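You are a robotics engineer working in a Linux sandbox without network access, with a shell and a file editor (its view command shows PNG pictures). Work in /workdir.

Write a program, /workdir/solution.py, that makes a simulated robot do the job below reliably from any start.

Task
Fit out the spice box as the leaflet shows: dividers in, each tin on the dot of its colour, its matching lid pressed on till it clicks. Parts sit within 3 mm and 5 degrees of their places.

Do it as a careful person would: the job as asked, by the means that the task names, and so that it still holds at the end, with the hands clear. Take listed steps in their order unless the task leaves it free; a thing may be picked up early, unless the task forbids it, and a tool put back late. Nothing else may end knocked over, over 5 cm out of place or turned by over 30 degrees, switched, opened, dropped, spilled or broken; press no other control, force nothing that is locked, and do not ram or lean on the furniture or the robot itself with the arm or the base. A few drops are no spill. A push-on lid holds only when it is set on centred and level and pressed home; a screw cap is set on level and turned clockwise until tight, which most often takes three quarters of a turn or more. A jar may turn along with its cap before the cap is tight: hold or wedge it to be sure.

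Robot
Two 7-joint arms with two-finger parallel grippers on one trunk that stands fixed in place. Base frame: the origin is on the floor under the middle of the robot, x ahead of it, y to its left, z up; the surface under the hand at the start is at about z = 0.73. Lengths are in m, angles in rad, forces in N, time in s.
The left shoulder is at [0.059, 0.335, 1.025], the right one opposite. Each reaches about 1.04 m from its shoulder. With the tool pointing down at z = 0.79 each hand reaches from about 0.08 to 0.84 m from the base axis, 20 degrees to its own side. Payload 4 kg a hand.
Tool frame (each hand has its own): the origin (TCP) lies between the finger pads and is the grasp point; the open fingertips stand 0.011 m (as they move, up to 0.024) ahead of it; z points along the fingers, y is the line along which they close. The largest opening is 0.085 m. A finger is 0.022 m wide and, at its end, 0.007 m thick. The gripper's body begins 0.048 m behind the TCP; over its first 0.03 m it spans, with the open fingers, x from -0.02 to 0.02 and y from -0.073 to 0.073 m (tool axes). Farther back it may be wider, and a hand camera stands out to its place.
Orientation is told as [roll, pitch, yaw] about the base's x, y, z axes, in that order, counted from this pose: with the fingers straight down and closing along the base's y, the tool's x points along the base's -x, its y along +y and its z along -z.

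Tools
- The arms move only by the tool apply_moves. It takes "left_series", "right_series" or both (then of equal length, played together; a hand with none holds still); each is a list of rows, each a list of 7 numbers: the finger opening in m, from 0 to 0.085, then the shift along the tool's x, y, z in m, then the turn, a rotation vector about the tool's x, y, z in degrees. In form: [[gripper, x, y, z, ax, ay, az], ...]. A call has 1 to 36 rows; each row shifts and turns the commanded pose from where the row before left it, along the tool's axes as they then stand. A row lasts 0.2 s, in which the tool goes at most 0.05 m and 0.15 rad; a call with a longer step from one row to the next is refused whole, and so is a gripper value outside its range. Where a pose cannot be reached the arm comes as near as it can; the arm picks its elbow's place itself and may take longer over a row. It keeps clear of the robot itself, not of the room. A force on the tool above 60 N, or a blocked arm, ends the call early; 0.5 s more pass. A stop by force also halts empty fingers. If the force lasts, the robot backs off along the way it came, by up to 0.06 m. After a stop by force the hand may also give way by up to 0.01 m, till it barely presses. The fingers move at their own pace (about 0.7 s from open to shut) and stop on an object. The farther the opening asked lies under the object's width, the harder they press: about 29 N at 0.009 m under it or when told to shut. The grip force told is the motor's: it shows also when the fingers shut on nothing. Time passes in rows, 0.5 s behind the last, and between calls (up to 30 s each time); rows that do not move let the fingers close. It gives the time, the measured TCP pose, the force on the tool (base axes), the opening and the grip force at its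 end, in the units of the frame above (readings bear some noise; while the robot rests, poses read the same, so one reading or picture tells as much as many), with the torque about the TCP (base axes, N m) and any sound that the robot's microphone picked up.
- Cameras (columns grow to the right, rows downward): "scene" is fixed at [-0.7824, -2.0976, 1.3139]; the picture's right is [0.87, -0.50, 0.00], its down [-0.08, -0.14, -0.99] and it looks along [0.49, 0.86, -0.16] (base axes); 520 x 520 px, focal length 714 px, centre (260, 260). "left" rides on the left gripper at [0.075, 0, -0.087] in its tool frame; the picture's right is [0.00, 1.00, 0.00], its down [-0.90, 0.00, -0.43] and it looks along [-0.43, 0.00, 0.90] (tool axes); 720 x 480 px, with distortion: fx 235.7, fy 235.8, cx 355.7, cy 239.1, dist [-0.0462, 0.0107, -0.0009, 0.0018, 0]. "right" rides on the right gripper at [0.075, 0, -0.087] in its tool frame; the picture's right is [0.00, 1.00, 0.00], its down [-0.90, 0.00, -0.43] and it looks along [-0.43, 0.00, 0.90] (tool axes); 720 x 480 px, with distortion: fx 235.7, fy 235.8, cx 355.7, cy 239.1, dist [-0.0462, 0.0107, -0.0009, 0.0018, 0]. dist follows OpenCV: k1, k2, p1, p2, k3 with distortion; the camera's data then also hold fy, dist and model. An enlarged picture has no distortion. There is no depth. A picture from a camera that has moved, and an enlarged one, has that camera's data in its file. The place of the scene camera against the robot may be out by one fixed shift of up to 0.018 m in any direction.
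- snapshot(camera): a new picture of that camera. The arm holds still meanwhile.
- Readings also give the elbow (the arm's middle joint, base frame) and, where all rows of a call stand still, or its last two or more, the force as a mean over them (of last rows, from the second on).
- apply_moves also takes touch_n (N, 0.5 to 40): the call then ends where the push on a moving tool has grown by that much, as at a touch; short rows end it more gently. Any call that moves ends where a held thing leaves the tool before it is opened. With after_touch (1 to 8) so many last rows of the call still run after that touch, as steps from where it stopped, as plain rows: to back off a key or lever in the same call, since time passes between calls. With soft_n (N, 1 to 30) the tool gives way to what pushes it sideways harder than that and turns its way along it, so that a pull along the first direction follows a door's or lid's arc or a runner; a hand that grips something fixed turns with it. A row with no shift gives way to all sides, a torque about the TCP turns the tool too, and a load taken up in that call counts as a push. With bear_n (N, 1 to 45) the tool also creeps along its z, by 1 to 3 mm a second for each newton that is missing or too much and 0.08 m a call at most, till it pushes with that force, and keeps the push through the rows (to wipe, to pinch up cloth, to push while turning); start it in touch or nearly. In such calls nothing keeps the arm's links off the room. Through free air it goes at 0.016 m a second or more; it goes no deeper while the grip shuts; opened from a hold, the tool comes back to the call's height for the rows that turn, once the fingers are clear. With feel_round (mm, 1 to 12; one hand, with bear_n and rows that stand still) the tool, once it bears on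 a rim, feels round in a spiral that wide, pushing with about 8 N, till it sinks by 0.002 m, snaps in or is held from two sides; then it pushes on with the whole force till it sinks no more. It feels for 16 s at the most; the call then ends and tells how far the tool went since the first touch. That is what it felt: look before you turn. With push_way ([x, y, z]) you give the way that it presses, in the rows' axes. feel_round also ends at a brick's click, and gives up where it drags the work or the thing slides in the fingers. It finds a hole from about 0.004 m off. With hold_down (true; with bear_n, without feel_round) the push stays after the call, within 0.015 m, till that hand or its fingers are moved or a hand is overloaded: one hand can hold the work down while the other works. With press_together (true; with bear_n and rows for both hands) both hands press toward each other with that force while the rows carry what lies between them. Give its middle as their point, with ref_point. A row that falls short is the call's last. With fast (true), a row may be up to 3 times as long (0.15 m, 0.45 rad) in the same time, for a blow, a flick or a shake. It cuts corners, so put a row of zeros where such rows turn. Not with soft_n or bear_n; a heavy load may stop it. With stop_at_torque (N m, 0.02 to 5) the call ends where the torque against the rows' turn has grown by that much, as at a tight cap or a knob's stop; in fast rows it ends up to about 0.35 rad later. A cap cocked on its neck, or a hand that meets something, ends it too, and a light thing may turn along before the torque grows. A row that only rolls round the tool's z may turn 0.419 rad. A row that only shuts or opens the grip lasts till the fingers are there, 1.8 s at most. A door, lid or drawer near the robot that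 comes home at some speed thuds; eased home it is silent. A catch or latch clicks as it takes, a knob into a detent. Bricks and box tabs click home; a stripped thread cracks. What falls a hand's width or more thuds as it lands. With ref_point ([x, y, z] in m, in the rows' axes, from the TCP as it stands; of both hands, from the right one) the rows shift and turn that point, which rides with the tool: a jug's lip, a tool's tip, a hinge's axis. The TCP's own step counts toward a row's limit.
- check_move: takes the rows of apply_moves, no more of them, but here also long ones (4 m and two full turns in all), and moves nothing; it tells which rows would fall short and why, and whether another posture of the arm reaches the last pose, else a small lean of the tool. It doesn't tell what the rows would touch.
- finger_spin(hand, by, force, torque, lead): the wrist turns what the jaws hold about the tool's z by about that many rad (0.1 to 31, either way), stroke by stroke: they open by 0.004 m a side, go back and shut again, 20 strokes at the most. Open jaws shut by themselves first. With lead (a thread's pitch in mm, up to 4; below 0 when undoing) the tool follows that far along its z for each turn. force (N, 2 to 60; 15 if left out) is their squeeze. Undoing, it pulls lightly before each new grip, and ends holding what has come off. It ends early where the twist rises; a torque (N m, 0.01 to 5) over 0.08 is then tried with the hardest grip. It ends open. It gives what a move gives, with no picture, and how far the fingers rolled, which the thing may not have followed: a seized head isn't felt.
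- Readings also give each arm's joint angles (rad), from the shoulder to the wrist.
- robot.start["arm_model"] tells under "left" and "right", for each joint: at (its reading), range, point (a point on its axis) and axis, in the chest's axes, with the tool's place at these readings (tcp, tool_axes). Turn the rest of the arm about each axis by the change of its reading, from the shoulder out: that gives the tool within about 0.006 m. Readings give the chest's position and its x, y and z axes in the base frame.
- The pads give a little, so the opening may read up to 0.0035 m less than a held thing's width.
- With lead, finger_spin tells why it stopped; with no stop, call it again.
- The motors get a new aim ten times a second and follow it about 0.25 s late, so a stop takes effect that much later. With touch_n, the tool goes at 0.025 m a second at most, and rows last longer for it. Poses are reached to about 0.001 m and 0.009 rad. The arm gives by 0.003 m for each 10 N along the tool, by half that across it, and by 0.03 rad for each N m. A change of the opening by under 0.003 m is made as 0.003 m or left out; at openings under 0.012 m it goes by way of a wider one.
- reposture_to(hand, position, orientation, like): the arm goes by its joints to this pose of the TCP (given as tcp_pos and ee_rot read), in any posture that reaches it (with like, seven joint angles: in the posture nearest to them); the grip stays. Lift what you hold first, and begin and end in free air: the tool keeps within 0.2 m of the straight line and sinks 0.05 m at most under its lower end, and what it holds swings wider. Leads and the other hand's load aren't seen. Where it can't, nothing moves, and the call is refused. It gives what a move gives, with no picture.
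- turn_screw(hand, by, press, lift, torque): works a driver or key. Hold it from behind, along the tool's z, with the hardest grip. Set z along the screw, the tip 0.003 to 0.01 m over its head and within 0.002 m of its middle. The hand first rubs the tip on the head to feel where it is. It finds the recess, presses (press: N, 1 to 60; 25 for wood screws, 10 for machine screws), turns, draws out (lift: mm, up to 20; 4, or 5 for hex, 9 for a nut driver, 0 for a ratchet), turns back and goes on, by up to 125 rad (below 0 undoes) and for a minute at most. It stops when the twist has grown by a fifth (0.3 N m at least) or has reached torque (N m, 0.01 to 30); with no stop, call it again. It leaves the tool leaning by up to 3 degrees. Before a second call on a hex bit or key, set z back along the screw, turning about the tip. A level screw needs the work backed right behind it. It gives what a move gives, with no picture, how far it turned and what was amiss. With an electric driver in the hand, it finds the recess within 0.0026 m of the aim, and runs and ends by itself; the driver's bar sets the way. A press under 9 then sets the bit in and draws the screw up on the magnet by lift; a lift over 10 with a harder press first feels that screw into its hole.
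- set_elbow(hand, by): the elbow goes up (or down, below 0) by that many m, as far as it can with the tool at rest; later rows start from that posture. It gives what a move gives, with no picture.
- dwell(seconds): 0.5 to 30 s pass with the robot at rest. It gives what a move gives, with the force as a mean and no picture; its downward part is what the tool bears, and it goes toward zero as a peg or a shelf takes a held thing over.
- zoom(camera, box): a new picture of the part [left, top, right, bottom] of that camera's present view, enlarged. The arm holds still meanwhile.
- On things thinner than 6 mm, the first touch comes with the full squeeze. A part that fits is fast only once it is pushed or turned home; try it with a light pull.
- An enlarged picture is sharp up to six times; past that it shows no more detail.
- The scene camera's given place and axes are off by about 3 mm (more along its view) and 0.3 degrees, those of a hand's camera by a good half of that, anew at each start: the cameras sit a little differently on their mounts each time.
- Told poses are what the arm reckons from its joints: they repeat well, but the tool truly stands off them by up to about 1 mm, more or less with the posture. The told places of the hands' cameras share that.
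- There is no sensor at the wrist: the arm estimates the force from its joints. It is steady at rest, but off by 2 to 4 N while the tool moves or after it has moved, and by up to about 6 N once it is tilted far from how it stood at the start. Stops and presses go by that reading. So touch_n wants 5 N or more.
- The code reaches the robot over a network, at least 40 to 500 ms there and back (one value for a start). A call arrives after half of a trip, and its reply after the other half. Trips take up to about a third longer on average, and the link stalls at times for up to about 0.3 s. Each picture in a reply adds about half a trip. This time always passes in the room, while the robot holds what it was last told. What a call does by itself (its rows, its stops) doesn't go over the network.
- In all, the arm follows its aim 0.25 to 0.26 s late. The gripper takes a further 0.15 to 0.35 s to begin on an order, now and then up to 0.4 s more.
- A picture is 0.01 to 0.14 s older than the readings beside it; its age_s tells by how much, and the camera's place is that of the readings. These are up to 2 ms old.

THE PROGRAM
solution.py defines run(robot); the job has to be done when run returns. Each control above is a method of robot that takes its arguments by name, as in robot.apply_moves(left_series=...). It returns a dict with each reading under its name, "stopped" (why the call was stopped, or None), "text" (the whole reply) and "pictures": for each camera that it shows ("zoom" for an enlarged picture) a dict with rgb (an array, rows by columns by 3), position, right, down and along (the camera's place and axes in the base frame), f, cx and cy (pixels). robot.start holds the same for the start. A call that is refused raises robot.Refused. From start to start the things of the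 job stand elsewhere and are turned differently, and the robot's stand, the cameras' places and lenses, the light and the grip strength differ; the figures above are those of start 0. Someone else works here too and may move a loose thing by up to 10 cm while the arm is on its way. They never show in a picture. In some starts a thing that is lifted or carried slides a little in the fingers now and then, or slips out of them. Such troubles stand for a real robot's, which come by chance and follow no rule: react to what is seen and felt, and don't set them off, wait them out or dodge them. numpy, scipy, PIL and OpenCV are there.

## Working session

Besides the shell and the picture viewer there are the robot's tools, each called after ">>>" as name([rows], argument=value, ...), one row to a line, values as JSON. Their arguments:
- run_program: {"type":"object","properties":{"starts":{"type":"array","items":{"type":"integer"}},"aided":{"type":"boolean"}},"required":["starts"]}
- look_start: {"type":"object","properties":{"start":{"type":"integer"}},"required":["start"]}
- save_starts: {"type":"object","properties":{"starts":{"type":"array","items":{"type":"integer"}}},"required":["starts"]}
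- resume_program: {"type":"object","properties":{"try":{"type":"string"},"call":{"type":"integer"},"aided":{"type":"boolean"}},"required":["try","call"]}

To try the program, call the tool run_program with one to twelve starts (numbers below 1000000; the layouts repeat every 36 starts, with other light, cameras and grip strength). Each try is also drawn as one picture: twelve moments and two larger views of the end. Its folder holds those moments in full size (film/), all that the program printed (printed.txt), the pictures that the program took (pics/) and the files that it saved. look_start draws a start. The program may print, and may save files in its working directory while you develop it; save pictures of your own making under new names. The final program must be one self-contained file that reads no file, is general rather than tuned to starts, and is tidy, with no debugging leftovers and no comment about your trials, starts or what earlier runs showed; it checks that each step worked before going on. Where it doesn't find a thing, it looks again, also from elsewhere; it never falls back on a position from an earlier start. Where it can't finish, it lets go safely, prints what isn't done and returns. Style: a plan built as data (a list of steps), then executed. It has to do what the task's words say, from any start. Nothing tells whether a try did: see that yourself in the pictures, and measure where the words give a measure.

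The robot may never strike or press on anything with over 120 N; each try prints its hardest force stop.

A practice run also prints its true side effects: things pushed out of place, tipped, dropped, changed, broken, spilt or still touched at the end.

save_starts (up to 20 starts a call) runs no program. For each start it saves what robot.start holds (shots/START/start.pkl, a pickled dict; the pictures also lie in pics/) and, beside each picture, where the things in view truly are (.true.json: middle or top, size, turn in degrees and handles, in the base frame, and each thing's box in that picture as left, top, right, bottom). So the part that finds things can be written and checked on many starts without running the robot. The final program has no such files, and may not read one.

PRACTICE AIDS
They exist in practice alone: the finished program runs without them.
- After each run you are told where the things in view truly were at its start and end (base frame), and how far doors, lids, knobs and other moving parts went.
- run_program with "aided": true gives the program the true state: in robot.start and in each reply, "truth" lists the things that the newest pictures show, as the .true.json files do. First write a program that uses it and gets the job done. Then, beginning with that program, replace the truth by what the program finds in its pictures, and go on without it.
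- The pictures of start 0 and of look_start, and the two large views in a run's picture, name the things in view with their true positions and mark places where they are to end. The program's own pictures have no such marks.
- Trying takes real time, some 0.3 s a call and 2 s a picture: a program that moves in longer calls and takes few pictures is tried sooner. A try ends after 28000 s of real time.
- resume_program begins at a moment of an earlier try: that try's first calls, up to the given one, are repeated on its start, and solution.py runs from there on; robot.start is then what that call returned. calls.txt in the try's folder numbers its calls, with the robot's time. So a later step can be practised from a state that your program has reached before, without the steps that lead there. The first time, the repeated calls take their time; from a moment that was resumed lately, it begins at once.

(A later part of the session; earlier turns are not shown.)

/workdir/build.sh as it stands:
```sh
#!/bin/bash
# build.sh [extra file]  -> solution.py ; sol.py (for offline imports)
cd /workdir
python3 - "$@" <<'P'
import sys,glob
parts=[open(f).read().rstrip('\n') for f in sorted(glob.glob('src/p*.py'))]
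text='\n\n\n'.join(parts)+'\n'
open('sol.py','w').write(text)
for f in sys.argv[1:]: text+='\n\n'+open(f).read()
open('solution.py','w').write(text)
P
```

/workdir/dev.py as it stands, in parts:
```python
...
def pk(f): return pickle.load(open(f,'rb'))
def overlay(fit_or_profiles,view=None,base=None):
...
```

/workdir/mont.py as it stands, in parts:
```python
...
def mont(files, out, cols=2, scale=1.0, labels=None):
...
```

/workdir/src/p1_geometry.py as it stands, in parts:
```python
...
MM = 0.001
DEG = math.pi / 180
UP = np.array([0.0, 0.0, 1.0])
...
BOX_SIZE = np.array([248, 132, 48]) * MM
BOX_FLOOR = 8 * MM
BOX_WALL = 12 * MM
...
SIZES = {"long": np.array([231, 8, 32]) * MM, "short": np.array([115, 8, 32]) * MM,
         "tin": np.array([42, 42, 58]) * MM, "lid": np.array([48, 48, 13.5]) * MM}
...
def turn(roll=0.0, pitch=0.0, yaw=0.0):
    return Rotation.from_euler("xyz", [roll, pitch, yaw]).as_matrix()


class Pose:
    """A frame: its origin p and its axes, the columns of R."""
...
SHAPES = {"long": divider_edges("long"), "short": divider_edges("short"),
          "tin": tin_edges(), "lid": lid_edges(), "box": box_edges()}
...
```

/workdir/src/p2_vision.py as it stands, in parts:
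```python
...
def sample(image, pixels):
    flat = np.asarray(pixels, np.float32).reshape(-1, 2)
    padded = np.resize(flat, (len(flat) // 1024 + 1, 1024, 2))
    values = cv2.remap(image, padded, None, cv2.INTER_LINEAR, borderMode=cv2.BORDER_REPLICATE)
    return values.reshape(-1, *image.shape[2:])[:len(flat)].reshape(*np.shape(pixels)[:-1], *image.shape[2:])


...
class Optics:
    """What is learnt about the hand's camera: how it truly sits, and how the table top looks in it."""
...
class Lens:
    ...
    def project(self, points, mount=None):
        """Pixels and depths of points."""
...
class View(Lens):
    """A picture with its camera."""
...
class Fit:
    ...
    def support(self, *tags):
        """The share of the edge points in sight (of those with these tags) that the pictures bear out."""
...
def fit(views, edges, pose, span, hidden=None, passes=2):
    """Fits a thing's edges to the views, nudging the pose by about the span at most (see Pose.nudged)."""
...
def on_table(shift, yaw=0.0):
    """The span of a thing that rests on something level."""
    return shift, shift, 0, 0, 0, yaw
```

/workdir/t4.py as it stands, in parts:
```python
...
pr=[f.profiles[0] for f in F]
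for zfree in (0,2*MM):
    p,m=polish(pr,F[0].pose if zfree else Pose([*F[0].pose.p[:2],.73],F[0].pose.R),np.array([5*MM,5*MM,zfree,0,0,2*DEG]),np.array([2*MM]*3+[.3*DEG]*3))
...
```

```bash
cd /workdir; sed -i 's/^BOX_FLOOR = 8 \* MM/BOX_FLOOR = 14 * MM/' src/p1_geometry.py; ./build.sh; sed -i 's/for zfree in (0,2\*MM)/for zfree in (0,)/' t4.py; python3 t4.py | tail -6
cat > t5.py <<'E'
from dev import *; from mont import *; from sol import *
np.set_printoptions(precision=2,suppress=True,linewidth=200)
d='runs/008_start1/'
op=Optics(); op.mount=Pose(**pk('mount1.pkl'))
def radial(v,pose,z,rs):
    a=np.linspace(0,2*np.pi,180,endpoint=False)
    P=np.stack([np.outer(rs,np.cos(a)),np.outer(rs,np.sin(a)),np.full((len(rs),180),z)],-1)
    return sample(v.data['rgb'].astype(np.float32),v.project(pose(P))[0]).mean(1)
for n,c,k in (('whitetop',[.339,.461,.759],'tin'),('blacktop',[.324,.673,.759],'tin'),('lidtop',[.494,.069,.73675],'lid')):
    v=View(pk(d+n+'.pkl'),.085,op); f=fit([v],SHAPES[k],Pose(c),on_table(4*MM)); print(n,f.pose.p*1e3,f.support())
    rs=np.arange(18,22.6,.2) if k=='tin' else np.arange(22,25,.2)
    print(' '.join(f'{r:.1f}:{int(x)}' for r,x in zip(rs,radial(v,f.pose,SIZES[k][2]/2,rs*MM)[:,2 if k=='tin' else 1])))
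    if n=='blacktop': tp=f.pose
v=View(pk(d+'tinobl.pkl'),.085,op); f=fit([v],SHAPES['tin'],tp,on_table(2*MM)); print(f.pose.p*1e3,f.support('top'),f.support('label'))
o=(v.eye-tp.p)*[1,1,0]; o/=np.linalg.norm(o); zs=np.arange(-31,31,.25)
col=sample(v.smooth,v.project(tp.p+o*.021+zs[:,None]*MM*UP)[0]); g=np.linalg.norm(np.gradient(col,axis=0),axis=1)
print([(zs[i],int(g[i])) for i in range(1,len(zs)-1) if g[i]>4 and g[i]>=g[i-1] and g[i]>g[i+1]])
ims=overlay(f)
v=View(pk(d+'longtop.pkl'),.085,op); f=fit([v],SHAPES['long'],Pose([.681,.3,.754],turn(yaw=-90*DEG)),on_table(4*MM,2*DEG),hidden=lambda v,P:P[:,2]<.752); print(f.pose.p*1e3,f.pose.yaw/DEG,[f.support(t) for t in('top','end','notch')]); ims+=overlay(f)
xs=np.arange(-120,120,.1); col=sample(v.smooth,v.project(f.pose(np.c_[xs,0*xs,0*xs+16]*MM))[0]); g=np.linalg.norm(np.gradient(col,axis=0),axis=1)
print([(round(float(xs[i]),1),int(g[i])) for i in range(1,len(xs)-1) if g[i]>1.5 and g[i]==g[max(0,i-5):i+6].max()])
mont(ims,'view/a.png',2)
E
python3 t5.py
```

```text
[563.82 289.93 730.  ] -89.59468746244839 [-0.66 -1.54  0.24] [ 0.02 -0.05 -0.17] [0.092, 0.099, 0.114, 0.127, 0.105]
[563.91 289.91 730.04] -89.58417749915526 1.0 dr -0.08863970097210377 | rim [563.92 289.74 727.03] -89.56 0.95
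[563.76 289.94 729.96] -89.57116829710766 1.0 dr -0.0854680942124233 | rim [563.71 289.95 726.89] -89.55 1.0
[563.98 289.89 729.97] -89.6070766669497 1.0 dr -0.08660790654757254 | rim [563.85 290.05 726.93] -89.61 0.96
[563.69 289.84 730.02] -89.61175759023273 1.0 dr -0.08612024805675357 | rim [563.59 289.83 726.99] -89.61 1.0
[563.81 290.05 729.92] -89.60146612075387 1.0 dr -0.07910406089994809 | rim [563.81 290.08 726.94] -89.59 1.0
whitetop [337.78 459.6  759.  ] 1.0
18.0:116 18.2:108 18.4:101 18.6:97 18.8:96 19.0:113 19.2:146 19.4:154 19.6:157 19.8:151 20.0:141 20.2:141 20.4:136 20.6:130 20.8:121 21.0:120 21.2:120 21.4:120 21.6:121 21.8:121 22.0:122 22.2:122 22.4:123 22.6:123
blacktop [323.42 671.36 759.  ] 1.0
18.0:35 18.2:35 18.4:34 18.6:33 18.8:38 19.0:68 19.2:146 19.4:153 19.6:150 19.8:138 20.0:132 20.2:131 20.4:129 20.6:123 20.8:101 21.0:100 21.2:100 21.4:100 21.6:100 21.8:101 22.0:101 22.2:101 22.4:101 22.6:102
lidtop [492.76  68.34 736.75] 1.0
22.0:62 22.2:62 22.4:62 22.6:62 22.8:62 23.0:62 23.2:63 23.4:63 23.6:75 23.8:117 24.0:139 24.2:140 24.4:141 24.6:142 24.8:143
[324.48 672.39 759.  ] 0.8194444444444444 0.9259259259259259
[(np.float64(-29.0), 10), (np.float64(-27.0), 22), (np.float64(14.75), 45), (np.float64(26.0), 11), (np.float64(28.5), 41), (np.float64(29.5), 45)]
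[679.88 298.93 754.  ] -89.8499898862554 [np.float64(0.9761904761904762), np.float64(0.11828317513002579), np.float64(0.6632663502359231)]
[(-62.7, 3), (-60.6, 2), (-56.2, 2), (-52.5, 14), (-5.8, 4), (-4.4, 8), (2.0, 1), (3.4, 6), (4.9, 10), (51.5, 17), (58.7, 2), (62.0, 10), (111.9, 1)]
```

View /workdir/view/a.png

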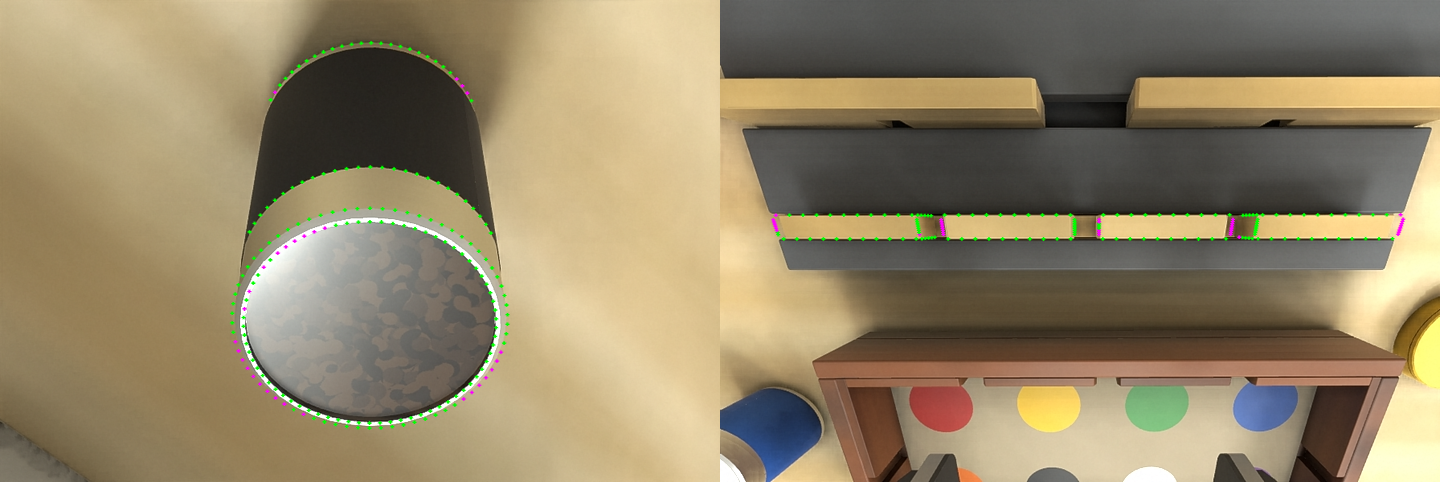

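```bash
cd /workdir; sed -i 's/^BOX_FLOOR = 14 \* MM/BOX_FLOOR = 16.4 * MM/' src/p1_geometry.py; ./build.sh; python3 t4.py | tail -6 | head -3; python3 t5.py | sed 's/np.float64//g'
cat > t6.py <<'E'
from dev import *; from mont import *; from sol import *
np.set_printoptions(precision=2,suppress=True,linewidth=200)
d='runs/005_start0/'
op=Optics()
def prof(v,P,ts,thr=2):
    col=sample(v.smooth,v.project(P)[0]); g=np.linalg.norm(np.gradient(col,axis=0),axis=1)
    print([(round(float(ts[i]),1),int(g[i])) for i in range(1,len(ts)-1) if g[i]>thr and g[i]==g[max(0,i-2):i+3].max()])
v=View(pk(d+'lidside.pkl'),.085,op); f=fit([v],SHAPES['lid'],Pose([.402,.101,.7368]),(4*MM,4*MM,4*MM,0,0,0)); print('lid',f.pose.p*1e3,f.support())
o=(v.eye-f.pose.p)*[1,1,0]; o/=np.linalg.norm(o); zs=np.arange(-9,9,.15); prof(v,f.pose.p+o*.024+zs[:,None]*MM*UP,zs,1)
v=View(pk(d+'divside.pkl'),.085,op); f=fit([v],SHAPES['short'],Pose([.632,.088,.746],turn(yaw=86*DEG)),(4*MM,4*MM,4*MM,0,0,.02)); print('short',f.pose.p*1e3,f.support())
xs=np.arange(-62,62,.15); prof(v,f.pose(np.c_[xs,0*xs+4,0*xs-3]*MM),xs); prof(v,f.pose(np.c_[xs,0*xs+4,0*xs+8]*MM),xs)
zs=np.arange(-18,18,.15); prof(v,f.pose(np.c_[0*zs-45,0*zs+4,zs]*MM),zs,1.5)
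v=View(pk(d+'boxtop.pkl'),.085,op);E=SHAPES['box']; f=fit([v],E[E.tags=='dot'],Pose([.491,.35,.73],turn(yaw=15*DEG)),(4*MM,4*MM,4*MM,0,0,.02)); print('box',f.pose.p*1e3,f.support())
g=fit([v],E[E.tags=='rim'],f.pose,(4*MM,4*MM,4*MM,0,0,.02)); print('rim',g.pose.p*1e3)
v=View(pk(d+'boxside.pkl'),.085,op); xs=np.arange(-10,10,.1); prof(v,f.pose(np.c_[xs,0*xs+56,0*xs+46]*MM),xs,.5); prof(v,f.pose(np.c_[xs,0*xs+54,0*xs+25]*MM),xs,.5)
v=View(pk(d+'boxend.pkl'),.085,op); prof(v,f.pose(np.c_[0*xs+114,xs,0*xs+46]*MM),xs,.5); prof(v,f.pose(np.c_[0*xs+112,xs,0*xs+30]*MM),xs,.5)
xs=np.arange(95,128,.1); prof(v,f.pose(np.c_[xs,0*xs+20,0*xs+48]*MM),xs,.5)
E
python3 t6.py
```

```text
[563.82 289.93 730.  ] -89.55986656193178 [-0.65 -0.5  -1.93] [ 0.02 -0.04 -0.21] [0.093, 0.099, 0.119, 0.135, 0.107]
[563.91 289.91 730.04] -89.54939804840066 1.0 dr -0.08821495725600192 | rim [563.92 289.74 729.42] -89.53 0.95
[563.76 289.95 729.95] -89.53642704000555 1.0 dr -0.08635451078596218 | rim [563.71 289.96 729.29] -89.52 1.0
whitetop [337.81 459.7  759.  ] 1.0
18.0:125 18.2:119 18.4:112 18.6:105 18.8:99 19.0:96 19.2:100 19.4:128 19.6:155 19.8:155 20.0:150 20.2:143 20.4:141 20.6:140 20.8:137 21.0:124 21.2:120 21.4:120 21.6:120 21.8:120 22.0:121 22.2:122 22.4:122 22.6:122
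blacktop [323.47 671.39 759.  ] 1.0
18.0:36 18.2:36 18.4:35 18.6:34 18.8:34 19.0:32 19.2:47 19.4:100 19.6:158 19.8:152 20.0:147 20.2:133 20.4:131 20.6:131 20.8:130 21.0:106 21.2:101 21.4:100 21.6:100 21.8:100 22.0:100 22.2:101 22.4:101 22.6:101
lidtop [492.99  68.14 736.75] 1.0
22.0:62 22.2:62 22.4:62 22.6:62 22.8:62 23.0:62 23.2:62 23.4:62 23.6:64 23.8:65 24.0:85 24.2:110 24.4:138 24.6:140 24.8:141
[323.43 671.05 759.  ] 0.8955223880597015 1.0
[((-26.5), 10), ((-24.5), 22), ((17.25), 46), ((28.5), 11)]
[679.85 298.36 754.  ] -89.8022535122389 [(0.9880952380952381), (0.5130148855501948), (0.7361618417108062)]
[(-64.6, 3), (-61.8, 2), (-57.8, 2), (-54.0, 13), (-6.5, 3), (-6.4, 3), (-4.9, 8), (1.4, 1), (2.9, 6), (4.4, 9), (52.0, 16), (59.2, 2), (62.6, 9), (113.1, 1)]
lid [398.49 103.28 739.26] 0.9893617021276596
[(-8.7, 2), (-6.7, 33), (-2.5, 1), (1.7, 1), (3.0, 19), (3.5, 17), (5.7, 13), (6.5, 11), (7.5, 1)]
short [633.57  91.69 746.74] 0.7220242691439163
[(-57.7, 24), (-4.4, 11), (-2.3, 2), (3.8, 10), (57.5, 6)]
[(-57.5, 13), (57.5, 27)]
[(-15.9, 16), (-15.2, 2), (0.3, 9), (1.0, 5), (15.9, 14)]
box [491.78 348.86 730.4 ] 0.9902597402597403
rim [491.76 348.92 729.77]
[(-5.7, 7), (-4.3, 0), (-2.7, 1), (3.6, 0), (4.5, 0), (5.7, 5), (6.2, 1)]
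[(-4.2, 8), (-2.5, 0), (4.4, 7)]
[(-5.9, 4), (-4.9, 0), (-4.4, 2), (-3.8, 1), (-2.8, 0), (-2.3, 0), (-1.4, 0), (3.6, 0), (4.3, 3), (5.1, 2), (5.4, 2), (6.0, 0)]
[(-4.6, 3), (4.2, 5)]
[(98.2, 8), (100.3, 0), (100.9, 0), (105.1, 0), (111.0, 0), (112.1, 6), (112.6, 3), (115.9, 2), (116.4, 5), (117.0, 4), (123.8, 8), (126.3, 0), (127.3, 0)]
```

```bash
cd /workdir; ls; cat build.sh; cat src/p1_geometry.py
```

```text
build.sh
dev.py
lib0.py
lib1.py
mont.py
mount1.pkl
pics
runs
shots
sol.py
solution.py
src
start0
summ.py
t1.py
t2.py
t3.py
t4.py
t5.py
t6.py
view
#!/bin/bash
# build.sh [extra file]  -> solution.py ; sol.py (for offline imports)
cd /workdir
python3 - "$@" <<'P'
import sys,glob
parts=[open(f).read().rstrip('\n') for f in sorted(glob.glob('src/p*.py'))]
text='\n\n\n'.join(parts)+'\n'
open('sol.py','w').write(text)
for f in sys.argv[1:]: text+='\n\n'+open(f).read()
open('solution.py','w').write(text)
P
"""Fits out the spice box: dividers in, each tin on its dot, each lid pressed on.

The left hand does the work and looks with its own camera; the right hand only helps to stand up
a divider that lies flat.  Lengths are in m, angles in rad, places in the robot's base frame.
"""
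import math
from dataclasses import dataclass, field

import cv2
import numpy as np
from scipy import ndimage
from scipy.optimize import least_squares, linear_sum_assignment
from scipy.spatial.transform import Rotation

MM = 0.001
DEG = math.pi / 180
UP = np.array([0.0, 0.0, 1.0])

# ---------------------------------------------------------------- the kit

TABLE_Z = 0.73
WORK_AREA = (0.20, 1.00, -0.26, 0.96)               # x from, x to, y from, y to

BOX_SIZE = np.array([248, 132, 48]) * MM
BOX_FLOOR = 16.4 * MM
BOX_WALL = 12 * MM
CELL_PITCH = 58 * MM
DOT_RADIUS = 17 * MM
RACK_FLOOR = 8 * MM
RACK_HEIGHT = 20 * MM
NOTCH_WIDTH = 9 * MM
SIZES = {"long": np.array([231, 8, 32]) * MM, "short": np.array([115, 8, 32]) * MM,
         "tin": np.array([42, 42, 58]) * MM, "lid": np.array([48, 48, 13.5]) * MM}

# Middle of each dot in the box's frame, in the leaflet's order: the back row, then the front row.
DOTS = {colour: np.array([x, y]) * CELL_PITCH for colour, x, y in [
    ("blue", 1.5, 0.5), ("green", 0.5, 0.5), ("yellow", -0.5, 0.5), ("red", -1.5, 0.5),
    ("purple", 1.5, -0.5), ("white", 0.5, -0.5), ("black", -0.5, -0.5), ("orange", -1.5, -0.5)]}

# Tints, as View.tint gives them: lightness, red against blue, green against both.
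PAINTS = {"red": (-0.65, 0.68, -0.49), "yellow": (-0.35, 1.05, 0.43), "green": (-0.65, -0.38, 0.47),
          "blue": (-0.70, -1.10, -0.13), "orange": (-0.55, 1.00, -0.03), "black": (-1.15, -0.30, -0.06),
          "white": (0.10, -0.29, -0.05), "purple": (-0.55, -0.50, -0.57)}
SPICES = {"red": (-0.62, 0.67, -0.25), "yellow": (-0.07, 0.30, 0.07), "green": (-0.57, 0.03, 0.28),
          "blue": (0.37, -0.34, -0.06), "orange": (-0.35, 1.11, 0.29), "black": (-0.94, -0.18, -0.06),
          "white": (0.15, -0.03, 0.01), "purple": (-0.53, 0.64, -0.01)}
BOX_TINT = (-0.60, 0.25, -0.11)
DIVIDER_TINT = (-0.30, 0.20, 0.035)


# ---------------------------------------------------------------- poses and shapes

def wrap(angle):
    return (angle + math.pi) % (2 * math.pi) - math.pi


def turn(roll=0.0, pitch=0.0, yaw=0.0):
    return Rotation.from_euler("xyz", [roll, pitch, yaw]).as_matrix()


class Pose:
    """A frame: its origin p and its axes, the columns of R."""

    def __init__(self, p=(0, 0, 0), R=np.eye(3)):
        self.p, self.R = np.array(p, float), np.array(R, float)

    def __matmul__(self, other):
        return Pose(self(other.p), self.R @ other.R)

    def __call__(self, points):
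        return np.asarray(points) @ self.R.T + self.p

    def inverse(self):
        return Pose(-self.R.T @ self.p, self.R.T)

    @property
    def yaw(self):
        return math.atan2(self.R[1, 0], self.R[0, 0])

    @property
    def tilt(self):
        return math.acos(np.clip(self.R[2, 2], -1, 1))

    def nudged(self, step):
        """Shifted along, and turned about, its heading, its left and the vertical."""
        axes = turn(yaw=self.yaw)
        return Pose(self.p + axes @ step[:3], Rotation.from_rotvec(axes @ step[3:]).as_matrix() @ self.R)


@dataclass
class Edges:
    """Points on the edges of a thing; each is in sight when one of the two faces beside it is."""
    points: np.ndarray
    tangents: np.ndarray
    faces: np.ndarray
    tags: np.ndarray

    def __add__(self, other):
        return Edges(*(np.concatenate(pair) for pair in zip(vars(self).values(), vars(other).values())))

    def __getitem__(self, chosen):
        return Edges(*(column[chosen] for column in vars(self).values()))


def joined(pieces):
    return sum(pieces[1:], pieces[0])


def ring(radius, z, tag, cap=0, wall=True, middle=(0, 0), count=72):
    """A level circle beside an end face that looks up (cap 1) or down (cap -1), a round wall, or both."""
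    angles = np.arange(count) * 2 * math.pi / count
    outward = np.column_stack([np.cos(angles), np.sin(angles), np.zeros(count)])
    end = np.tile(cap * UP, (count, 1))
    faces = np.stack([end if cap else outward, outward if wall else end], axis=1)
    return Edges(outward * radius + [*middle, z], np.cross(UP, outward), faces, np.full(count, tag))


def line(start, end, faces, tag, spacing):
    start, end = np.array(start, float), np.array(end, float)
    length = np.linalg.norm(end - start)
    count = max(3, round(length / spacing))
    places = np.linspace(1.5 * MM, length - 1.5 * MM, count)[:, None]
    way = (end - start) / length
    return Edges(start + places * way, np.tile(way, (count, 1)), np.tile(np.array(faces, float), (count, 1, 1)),
                 np.full(count, tag))


def divider_edges(kind):
    """The long divider has three notches in its top, a short one has one notch in its foot."""
    x, y, z = SIZES[kind] / 2
    notched = 1 if kind == "long" else -1
    notches = np.array([-1, 0, 1] if kind == "long" else [0]) * CELL_PITCH
    stops = np.sort(np.r_[-x, notches - NOTCH_WIDTH / 2, notches + NOTCH_WIDTH / 2, x]).reshape(-1, 2)
    pieces = []
    for level, spans in ((notched, stops), (-notched, [(-x, x)])):
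        for span in spans:
            for side in (-1, 1):
                pieces.append(line((span[0], side * y, level * z), (span[1], side * y, level * z),
                                   [level * UP, (0, side, 0)], "top" if level > 0 else "foot", 5 * MM))
            for at, way in zip(span, (-1, 1)):
                tag, depth = ("end", 0) if abs(at) == x else ("notch", z)
                pieces.append(line((at, -y, level * z), (at, y, level * z), [level * UP, (way, 0, 0)], tag, MM))
                if level == notched:
                    for side in (-1, 1):
                        pieces.append(line((at, side * y, level * z), (at, side * y, level * (depth - z)),
                                           [(way, 0, 0), (0, side, 0)], tag, 3 * MM))
    return joined(pieces)


def box_edges():
    """The frame of the box has its origin under the middle of its foot."""
    x, y, z = BOX_SIZE / [2, 2, 1]
    corners = np.array([(x, y, z), (-x, y, z), (-x, -y, z), (x, -y, z), (x, y, z)])
    rim = [line(a, b, [UP, UP], "rim", 5 * MM) for a, b in zip(corners, corners[1:])]
    dots = [ring(DOT_RADIUS, BOX_FLOOR, "dot", cap=1, wall=False, middle=dot, count=40) for dot in DOTS.values()]
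    return joined(rim + dots)


def tin_edges():
    radius, _, top = SIZES["tin"] / 2
    return joined([ring(radius, top - 0.8 * MM, "top", cap=1), ring(radius - 1.8 * MM, top, "top", cap=1, wall=False),
                   ring(radius, top - 12 * MM, "label"), ring(radius, 3 * MM - top, "label")])


def lid_edges():
    radius, _, top = SIZES["lid"] / 2
    return ring(radius, top - 0.8 * MM, "top", cap=1) + ring(radius, -top, "foot", cap=-1)


SHAPES = {"long": divider_edges("long"), "short": divider_edges("short"),
          "tin": tin_edges(), "lid": lid_edges(), "box": box_edges()}


# ---------------------------------------------------------------- the hand

TOOL_DOWN = np.diag([-1.0, 1.0, -1.0])
CAMERA_IN_TOOL = Pose([0.075, 0, -0.0865], np.column_stack([(0, 1, 0), (-0.9028, 0, -0.4301), (-0.4301, 0, 0.9028)]))
FULL_OPENING = 0.085
FINGER_WIDTH = 22 * MM


def fingertip(opening):
    """How far the fingertips stand ahead of the TCP: they swing forward as they close."""
    return math.sqrt(0.0575 ** 2 - (opening / 2 - 0.0057) ** 2) - 0.033


def finger_thickness(behind_tip):
    return np.interp(behind_tip, np.array([0, 17, 20, 36, 46, 70]) * MM, np.array([7.5, 8, 13, 17, 32, 55]) * MM)
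```

```bash
cd /workdir; cat src/p2_vision.py; cat dev.py; cat lib1.py; cat mont.py
```

```text
# ---------------------------------------------------------------- pictures

def tints(rgb):
    """Log lightness, red against blue and green against both: shade changes the first alone."""
    r, g, b = np.moveaxis(np.log(np.asarray(rgb, np.float32) + 8), -1, 0)
    return np.stack([(r + g + b) / 3, r - b, g - (r + b) / 2], axis=-1)


def sample(image, pixels):
    flat = np.asarray(pixels, np.float32).reshape(-1, 2)
    padded = np.resize(flat, (len(flat) // 1024 + 1, 1024, 2))
    values = cv2.remap(image, padded, None, cv2.INTER_LINEAR, borderMode=cv2.BORDER_REPLICATE)
    return values.reshape(-1, *image.shape[2:])[:len(flat)].reshape(*np.shape(pixels)[:-1], *image.shape[2:])


@dataclass
class Optics:
    """What is learnt about the hand's camera: how it truly sits, and how the table top looks in it."""
    mount: Pose = field(default_factory=Pose)
    table: np.ndarray = field(default_factory=lambda: np.zeros(3, np.float32))


class Lens:
    """A camera at some pose, on a hand that is open by so much."""

    def __init__(self, data, told, opening, optics):
        self.data, self.told, self.opening, self.optics = data, told, opening, optics
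        self.tool = told @ CAMERA_IN_TOOL.inverse()
        self.height, self.width = data["rgb"].shape[:2]

    @property
    def eye(self):
        return self.told(self.optics.mount.p)

    def project(self, points, mount=None):
        """Pixels and depths of points."""
        data = self.data
        x, y, z = np.moveaxis((self.told @ (mount or self.optics.mount)).inverse()(points), -1, 0)
        z = np.maximum(z, MM)
        x, y = x / z, y / z
        if "dist" in data:
            k1, k2, p1, p2, k3 = data["dist"]
            r2 = x * x + y * y
            gain = 1 + r2 * (k1 + r2 * (k2 + r2 * k3))
            x, y = (x * gain + 2 * p1 * x * y + p2 * (r2 + 2 * x * x),
                    y * gain + 2 * p2 * x * y + p1 * (r2 + 2 * y * y))
        return np.stack([data["cx"] + data["f"] * x, data["cy"] + data.get("fy", data["f"]) * y], axis=-1), z

    def sees(self, points, margin=2 * MM):
        """Which points lie in the picture and are not behind the hand."""
        pixels, _ = self.project(points)
        seen = (pixels > 3).all(-1) & (pixels < [self.width - 4, self.height - 4]).all(-1)
        eye = CAMERA_IN_TOOL.p
        rays = self.tool.inverse()(points) - eye
        for face in (FINGER_WIDTH / 2 + margin, -FINGER_WIDTH / 2 - margin):
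            share = (face - eye[0]) / np.minimum(rays[..., 0], -1e-6)
            aside = np.abs(rays[..., 1] * share) - self.opening / 2
            behind = fingertip(self.opening) - eye[2] - rays[..., 2] * share
            on_finger = (behind > -margin) & (aside > -margin) & (aside < finger_thickness(behind) + 3 * margin)
            seen &= (share > 1) | ~(on_finger | (behind > 0.032))
        return seen


class View(Lens):
    """A picture with its camera."""

    def __init__(self, picture, opening, optics):
        axes = Rotation.from_matrix(np.column_stack([picture["right"], picture["down"], picture["along"]]))
        super().__init__(picture, Pose(picture["position"], axes.as_matrix()), opening, optics)
        self.smooth = cv2.GaussianBlur(picture["rgb"].astype(np.float32), (0, 0), 0.8 if "dist" in picture else 1.2)
        opponents = cv2.transform(self.smooth, np.array([[1 / 3, 1 / 3, 1 / 3], [1, 0, -1], [-0.7, 1.4, -0.7]]))
        self.slopes = [cv2.Sobel(opponents, -1, dx, 1 - dx, scale=1 / 8) for dx in (1, 0)]
        self.level = cv2.GaussianBlur(opponents[..., 0], (0, 0), 3) + 25

    def tint(self, points):
        """The tint at these points against that of the table top."""
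        return tints(sample(self.smooth, self.project(points)[0])) - self.optics.table


def mismatch(tint, wanted):
    """How far tints lie from a wanted one; shade and gloss count little."""
    return np.linalg.norm((tint - np.asarray(wanted, np.float32)) * np.float32([0.35, 0.7, 1.3]), axis=-1)


# ---------------------------------------------------------------- fitting edges to pictures

class Profiles:
    """How strong an edge a view shows at each offset across each edge point of a thing that is in sight."""

    def __init__(self, view, edges, pose, reach, hidden=None):
        points = pose(edges.points)
        rays = view.eye - points
        rays /= np.linalg.norm(rays, axis=1, keepdims=True)
        shown = (np.einsum("nfk,nk->nf", edges.faces @ pose.R.T, rays).max(1) > 0.12) & view.sees(points)
        shown &= np.abs(np.sum(edges.tangents @ pose.R.T * rays, 1)) < 0.97
        if hidden:
            shown &= ~hidden(view, points)
        self.view, self.edges = view, edges[shown]
        self.pixels, depth = view.project(points[shown])
        along = view.project(pose(self.edges.points + MM * self.edges.tangents))[0] - self.pixels
        along /= np.linalg.norm(along, axis=1, keepdims=True)
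        self.across = along[:, ::-1] * [1, -1]
        self.pixel = depth / view.data["f"]
        self.grain = float(np.median(self.pixel)) if shown.any() else MM
        reach = max(reach, 2.5 * self.grain)
        self.offsets = np.linspace(-reach, reach, 2 * int(min(reach / (0.6 * self.grain), 100)) + 1)
        places = self.pixels[:, None] + (self.across / self.pixel[:, None])[:, None] * self.offsets[:, None]
        gx, gy = (sample(slope, places) for slope in view.slopes)
        ax, ay = along.T[:, :, None, None]
        slope = np.linalg.norm(gx * ay - gy * ax, axis=-1) - 0.7 * np.linalg.norm(gx * ax + gy * ay, axis=-1)
        slope = np.maximum(slope, 0) / sample(view.level, self.pixels)[:, None]
        self.strength = slope / (slope + 0.03)

    def shifts(self, pose, mount=None):
        """How far each edge point moves across its edge when the thing takes another pose."""
        pixels, _ = self.view.project(pose(self.edges.points), mount)
        return np.sum((pixels - self.pixels) * self.across, 1) * self.pixel

    def peaks(self):
        """Offset and strength of the best edge near each point."""
        s = self.strength
        middle = s[:, 1:-1]
        crest = np.where((middle >= s[:, :-2]) & (middle > s[:, 2:]), middle, 0)
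        best = np.argmax(crest * (1 - 0.6 * (self.offsets[1:-1] / self.offsets[-1]) ** 2), axis=1)
        rows = np.arange(len(s))
        a, b, c = (s[rows, best + k] for k in range(3))
        fine = np.clip((a - c) / np.minimum(2 * (a - 2 * b + c), -1e-9), -0.5, 0.5)
        return self.offsets[best + 1] + fine * (self.offsets[1] - self.offsets[0]), crest[rows, best]


@dataclass
class Fit:
    pose: Pose
    profiles: list

    def support(self, *tags):
        """The share of the edge points in sight (of those with these tags) that the pictures bear out."""
        hits = [np.zeros(0)]
        for each in self.profiles:
            offset, strength = each.peaks()
            hit = (np.abs(offset) < max(0.5 * MM, 1.1 * each.grain)) * np.clip((strength - 0.15) / 0.2, 0, 1)
            hits.append(hit[np.isin(each.edges.tags, tags)] if tags else hit)
        hits = np.concatenate(hits)
        return hits.sum() / max(len(hits), 5)


def search(profiles, pose, span, rounds):
    """The nudge within the span that lays the most edge points on edges, from coarse to fine."""
    free = np.flatnonzero(span)
    rates = [np.column_stack([each.shifts(pose.nudged(0.01 * span * np.eye(6)[k])) / 0.01 for k in free])
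             for each in profiles]
    random = np.random.default_rng(0)
    tries = np.vstack([np.zeros(len(free)), random.uniform(-1, 1, (400 * len(free), len(free)))])
    for spread in 0.2 * 0.5 ** np.arange(rounds):
        score = -0.02 * np.mean(tries ** 2, axis=1) * sum(len(rate) for rate in rates)
        for each, rate in zip(profiles, rates):
            step, count = each.offsets[1] - each.offsets[0], len(each.offsets)
            blur = 0.4 * spread * each.offsets[-1] / step
            wide = ndimage.gaussian_filter1d(ndimage.maximum_filter1d(each.strength, 2 * int(blur) + 1), 0.7 * blur)
            index = np.clip(np.rint(tries @ rate.T / step).astype(int) + count // 2, 0, count - 1)
            score += wide[np.arange(len(rate)), index].sum(1)
        best = tries[np.argsort(-score)[:20]]
        tries = np.clip(np.vstack([best, np.repeat(best, 40, 0) + random.normal(0, spread / 2, (800, len(free)))]), -1, 1)
    step = np.zeros(6)
    step[free] = best[0] * span[free]
    return pose.nudged(step)


def polish(profiles, pose, span, mount_span=np.zeros(6)):
    """The pose, and the camera's seat if it is given a span, that best fit the nearest edges."""
    spans = np.r_[span, mount_span]
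    free = np.flatnonzero(spans)
    peaks = [each.peaks() for each in profiles]
    mount = profiles[0].view.optics.mount

    def unpack(values):
        step = np.zeros(12)
        step[free] = values * spans[free]
        return pose.nudged(step[:6]), mount @ Pose(step[6:9], Rotation.from_rotvec(step[9:]).as_matrix())

    def errors(values):
        parts = [(each.shifts(*unpack(values)) - offset) * strength / (0.06 * MM + 0.25 * each.grain)
                 for each, (offset, strength) in zip(profiles, peaks)]
        return np.concatenate(parts + [values])

    return unpack(least_squares(errors, np.zeros(len(free)), loss="cauchy", max_nfev=12).x)


def fit(views, edges, pose, span, hidden=None, passes=2):
    """Fits a thing's edges to the views, nudging the pose by about the span at most (see Pose.nudged)."""
    span = np.array(span, float)
    extent = np.abs(edges.points - edges.points.mean(0)).max()

    def read(reach):
        profiles = [Profiles(view, edges, pose, reach, hidden) for view in views]
        return [each for each in profiles if len(each.pixels) > 3]

    for scale in 0.4 ** np.arange(passes):
        profiles = read(scale * (np.linalg.norm(span[:3]) + span[3:].max() * extent))
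        if profiles:
            pose = search(profiles, pose, scale * span, rounds=4)
    for _ in range(passes):
        profiles = read(0.7 * MM)
        if profiles:
            pose, _ = polish(profiles, pose, span)
    return Fit(pose, read(MM))


def on_table(shift, yaw=0.0):
    """The span of a thing that rests on something level."""
    return shift, shift, 0, 0, 0, yaw
import pickle, numpy as np, cv2, glob
from lib1 import proj_raw
def load(s): return pickle.load(open(glob.glob(f'runs/007_start{s}/survey.pkl')[0],'rb'))
def truth(pics):
    seen={}
    for p in pics:
        for t in p['truth'] or []: seen[(t['name'],tuple(t['centre']))]=t
    return list(seen.values())
def ortho(pic,z,x0,x1,y0,y1,res):
    xs=np.arange(x1,x0,-res); ys=np.arange(y1,y0,-res)
    X,Y=np.meshgrid(xs,ys,indexing='ij')
    P=np.c_[X.ravel(),Y.ravel(),np.full(X.size,z)]
    u=proj_raw(pic,P).reshape(*X.shape,2).astype(np.float32)
    return cv2.remap(pic['rgb'],u[...,0],u[...,1],cv2.INTER_LINEAR),u
def pk(f): return pickle.load(open(f,'rb'))
def overlay(fit_or_profiles,view=None,base=None):
    pr=getattr(fit_or_profiles,'profiles',fit_or_profiles); out=[]
    for e in pr:
        if view is not None and e.view is not view: continue
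        im=e.view.data['rgb'][...,::-1].copy() if base is None else base
        off,st=e.peaks()
        for u,o,s in zip(e.pixels,off,st):
            good=abs(o)<max(.0005,1.1*e.grain) and s>0.25
            cv2.circle(im,(int(round(u[0]*16)),int(round(u[1]*16))),20,(0,255,0) if good else (255,0,255),-1,cv2.LINE_AA,4)
        out.append(im)
    return out
import math, pickle, time
import numpy as np, cv2
from scipy.spatial.transform import Rotation as Rot
R0=np.diag([-1.,1,-1])
CAM=np.array([0.075,0,-0.087])
def pose_R(rpy): return Rot.from_euler('xyz',rpy).as_matrix()@R0
def wrap(a): return (a+np.pi)%(2*np.pi)-np.pi
class Arm:
    def __init__(s,robot,side):
        s.r=robot; s.side=side; s.e=np.zeros(3); s.read(robot.start); s.g=min(0.085,s.width)
        if 'joint' in str(list(robot.start)):
            az=math.atan2(s.p[1]-(0.33 if side=='left' else -0.33),s.p[0]-0.06)
            want=az-s.q[6]-np.pi if side=='left' else az+s.q[6]-np.pi
            s.e[2]=want+wrap(s.e[2]-want)
    def read(s,d):
        s.d=d; k=s.side
        s.p=np.array(d[k+'_tcp_pos']); e=np.array(d[k+'_ee_rot']); s.R=pose_R(e); e[2]=s.e[2]+wrap(e[2]-s.e[2]); s.e=e
        s.width=d[k+'_gripper_width']; s.F=np.array(d[k+'_wrist_force']); s.q=np.array(d[k+'_joint angles'])
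    def rows(s,p,e,g,step=0.045,astep=0.14):
        p=np.array(p,float)
        n=max(1,int(math.ceil(max(np.linalg.norm(p-s.p)/step,np.abs(e-s.e).sum()/astep))))
        out=[];Rc=s.R
        for i in range(n):
            Rn=pose_R(s.e+(e-s.e)*(i+1)/n)
            out.append([g,*(Rc.T@((p-s.p)/n)),*np.degrees(Rot.from_matrix(Rc.T@Rn).as_rotvec())]);Rc=Rn
        return [[float(x) for x in r] for r in out]
    def go(s,p,yaw=None,pitch=0,roll=0,g=None,step=0.045,wait=0,**kw):
        e=s.e.copy() if yaw is None else np.radians([roll,pitch,yaw])
        if g is not None: s.g=g
        rows=s.rows(p,e,s.g,step)+[[s.g,0,0,0,0,0,0]]*wait
        e0=s.e.copy()
        for i in range(0,len(rows),36):
            d=s.r.apply_moves(**{s.side+'_series':rows[i:i+36]},**kw); s.e=e0+(e-e0)*min(1,(i+36)/len(rows)); s.read(d)
            if d['stopped']: break
        s.err=(np.round((s.p-p)*1000,1),np.round(np.degrees(s.e-e),2))
        return d
    def still(s,n=2,g=None):
        if g is not None: s.g=g
        d=s.r.apply_moves(**{s.side+'_series':[[s.g,0,0,0,0,0,0]]*n}); s.read(d); return d
    def show(s,tag=''):
        print(tag,'p',s.p,'e',np.round(np.degrees(s.e),2),'w',s.width,'F',s.F,'q',s.q,'stop',s.d['stopped'],'t',s.d['clock'])
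def extra(d):
    ks=[k for k in d if not k.startswith(('left_','right_','chest')) and k not in('text','stopped','clock','pictures','truth') and 'joints allow' not in k]
    return {k:d[k] for k in ks},[l for l in d['text'].split('\n') if not l.startswith(('left_','right_','chest','clock')) and 'joints allow' not in l]
def save(name,pic):
    cv2.imwrite(name+'.png',pic['rgb'][...,::-1])
    pickle.dump(pic,open(name+'.pkl','wb'))
def proj_raw(cam,P):
    P=np.atleast_2d(P)-cam['position']; z=P@cam['along']; x=P@cam['right']/z; y=P@cam['down']/z
    if 'dist' in cam:
        k1,k2,p1,p2,k3=cam['dist']; r2=x*x+y*y; k=1+k1*r2+k2*r2*r2+k3*r2**3
        x,y=x*k+2*p1*x*y+p2*(r2+2*x*x),y*k+p1*(r2+2*y*y)+2*p2*x*y
    return np.c_[cam['cx']+cam['f']*x,cam['cy']+cam.get('fy',cam['f'])*y]
def snap(a,name,box=None):
    if box is None: d=a.r.snapshot(camera=a.side); pic=d['pictures'][a.side]
    else: d=a.r.zoom(camera=a.side,box=box); pic=d['pictures']['zoom']
    pic=dict(pic); pic['tcp']=a.p.copy(); pic['R']=a.R.copy(); pic['truth']=d.get('truth'); pic['width']=a.width; save(name,pic); return d
import sys, cv2, numpy as np
def mont(files, out, cols=2, scale=1.0, labels=None):
    ims=[cv2.imread(f) if isinstance(f,str) else f for f in files]
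    ims=[cv2.resize(i,None,fx=scale,fy=scale,interpolation=cv2.INTER_AREA if scale<1 else cv2.INTER_CUBIC) for i in ims]
    h=max(i.shape[0] for i in ims); w=max(i.shape[1] for i in ims)
    rows=(len(ims)+cols-1)//cols
    M=np.zeros((rows*h,cols*w,3),np.uint8)
    for k,i in enumerate(ims):
        r,c=divmod(k,cols); M[r*h:r*h+i.shape[0],c*w:c*w+i.shape[1]]=i
        if labels: cv2.putText(M,str(labels[k]),(c*w+5,r*h+18),0,0.6,(255,0,255),2)
    cv2.imwrite(out,M)
if __name__=='__main__':
    mont(sys.argv[4:],sys.argv[1],int(sys.argv[2]),float(sys.argv[3]),[f.split('/')[-1][:-4] for f in sys.argv[4:]])
```

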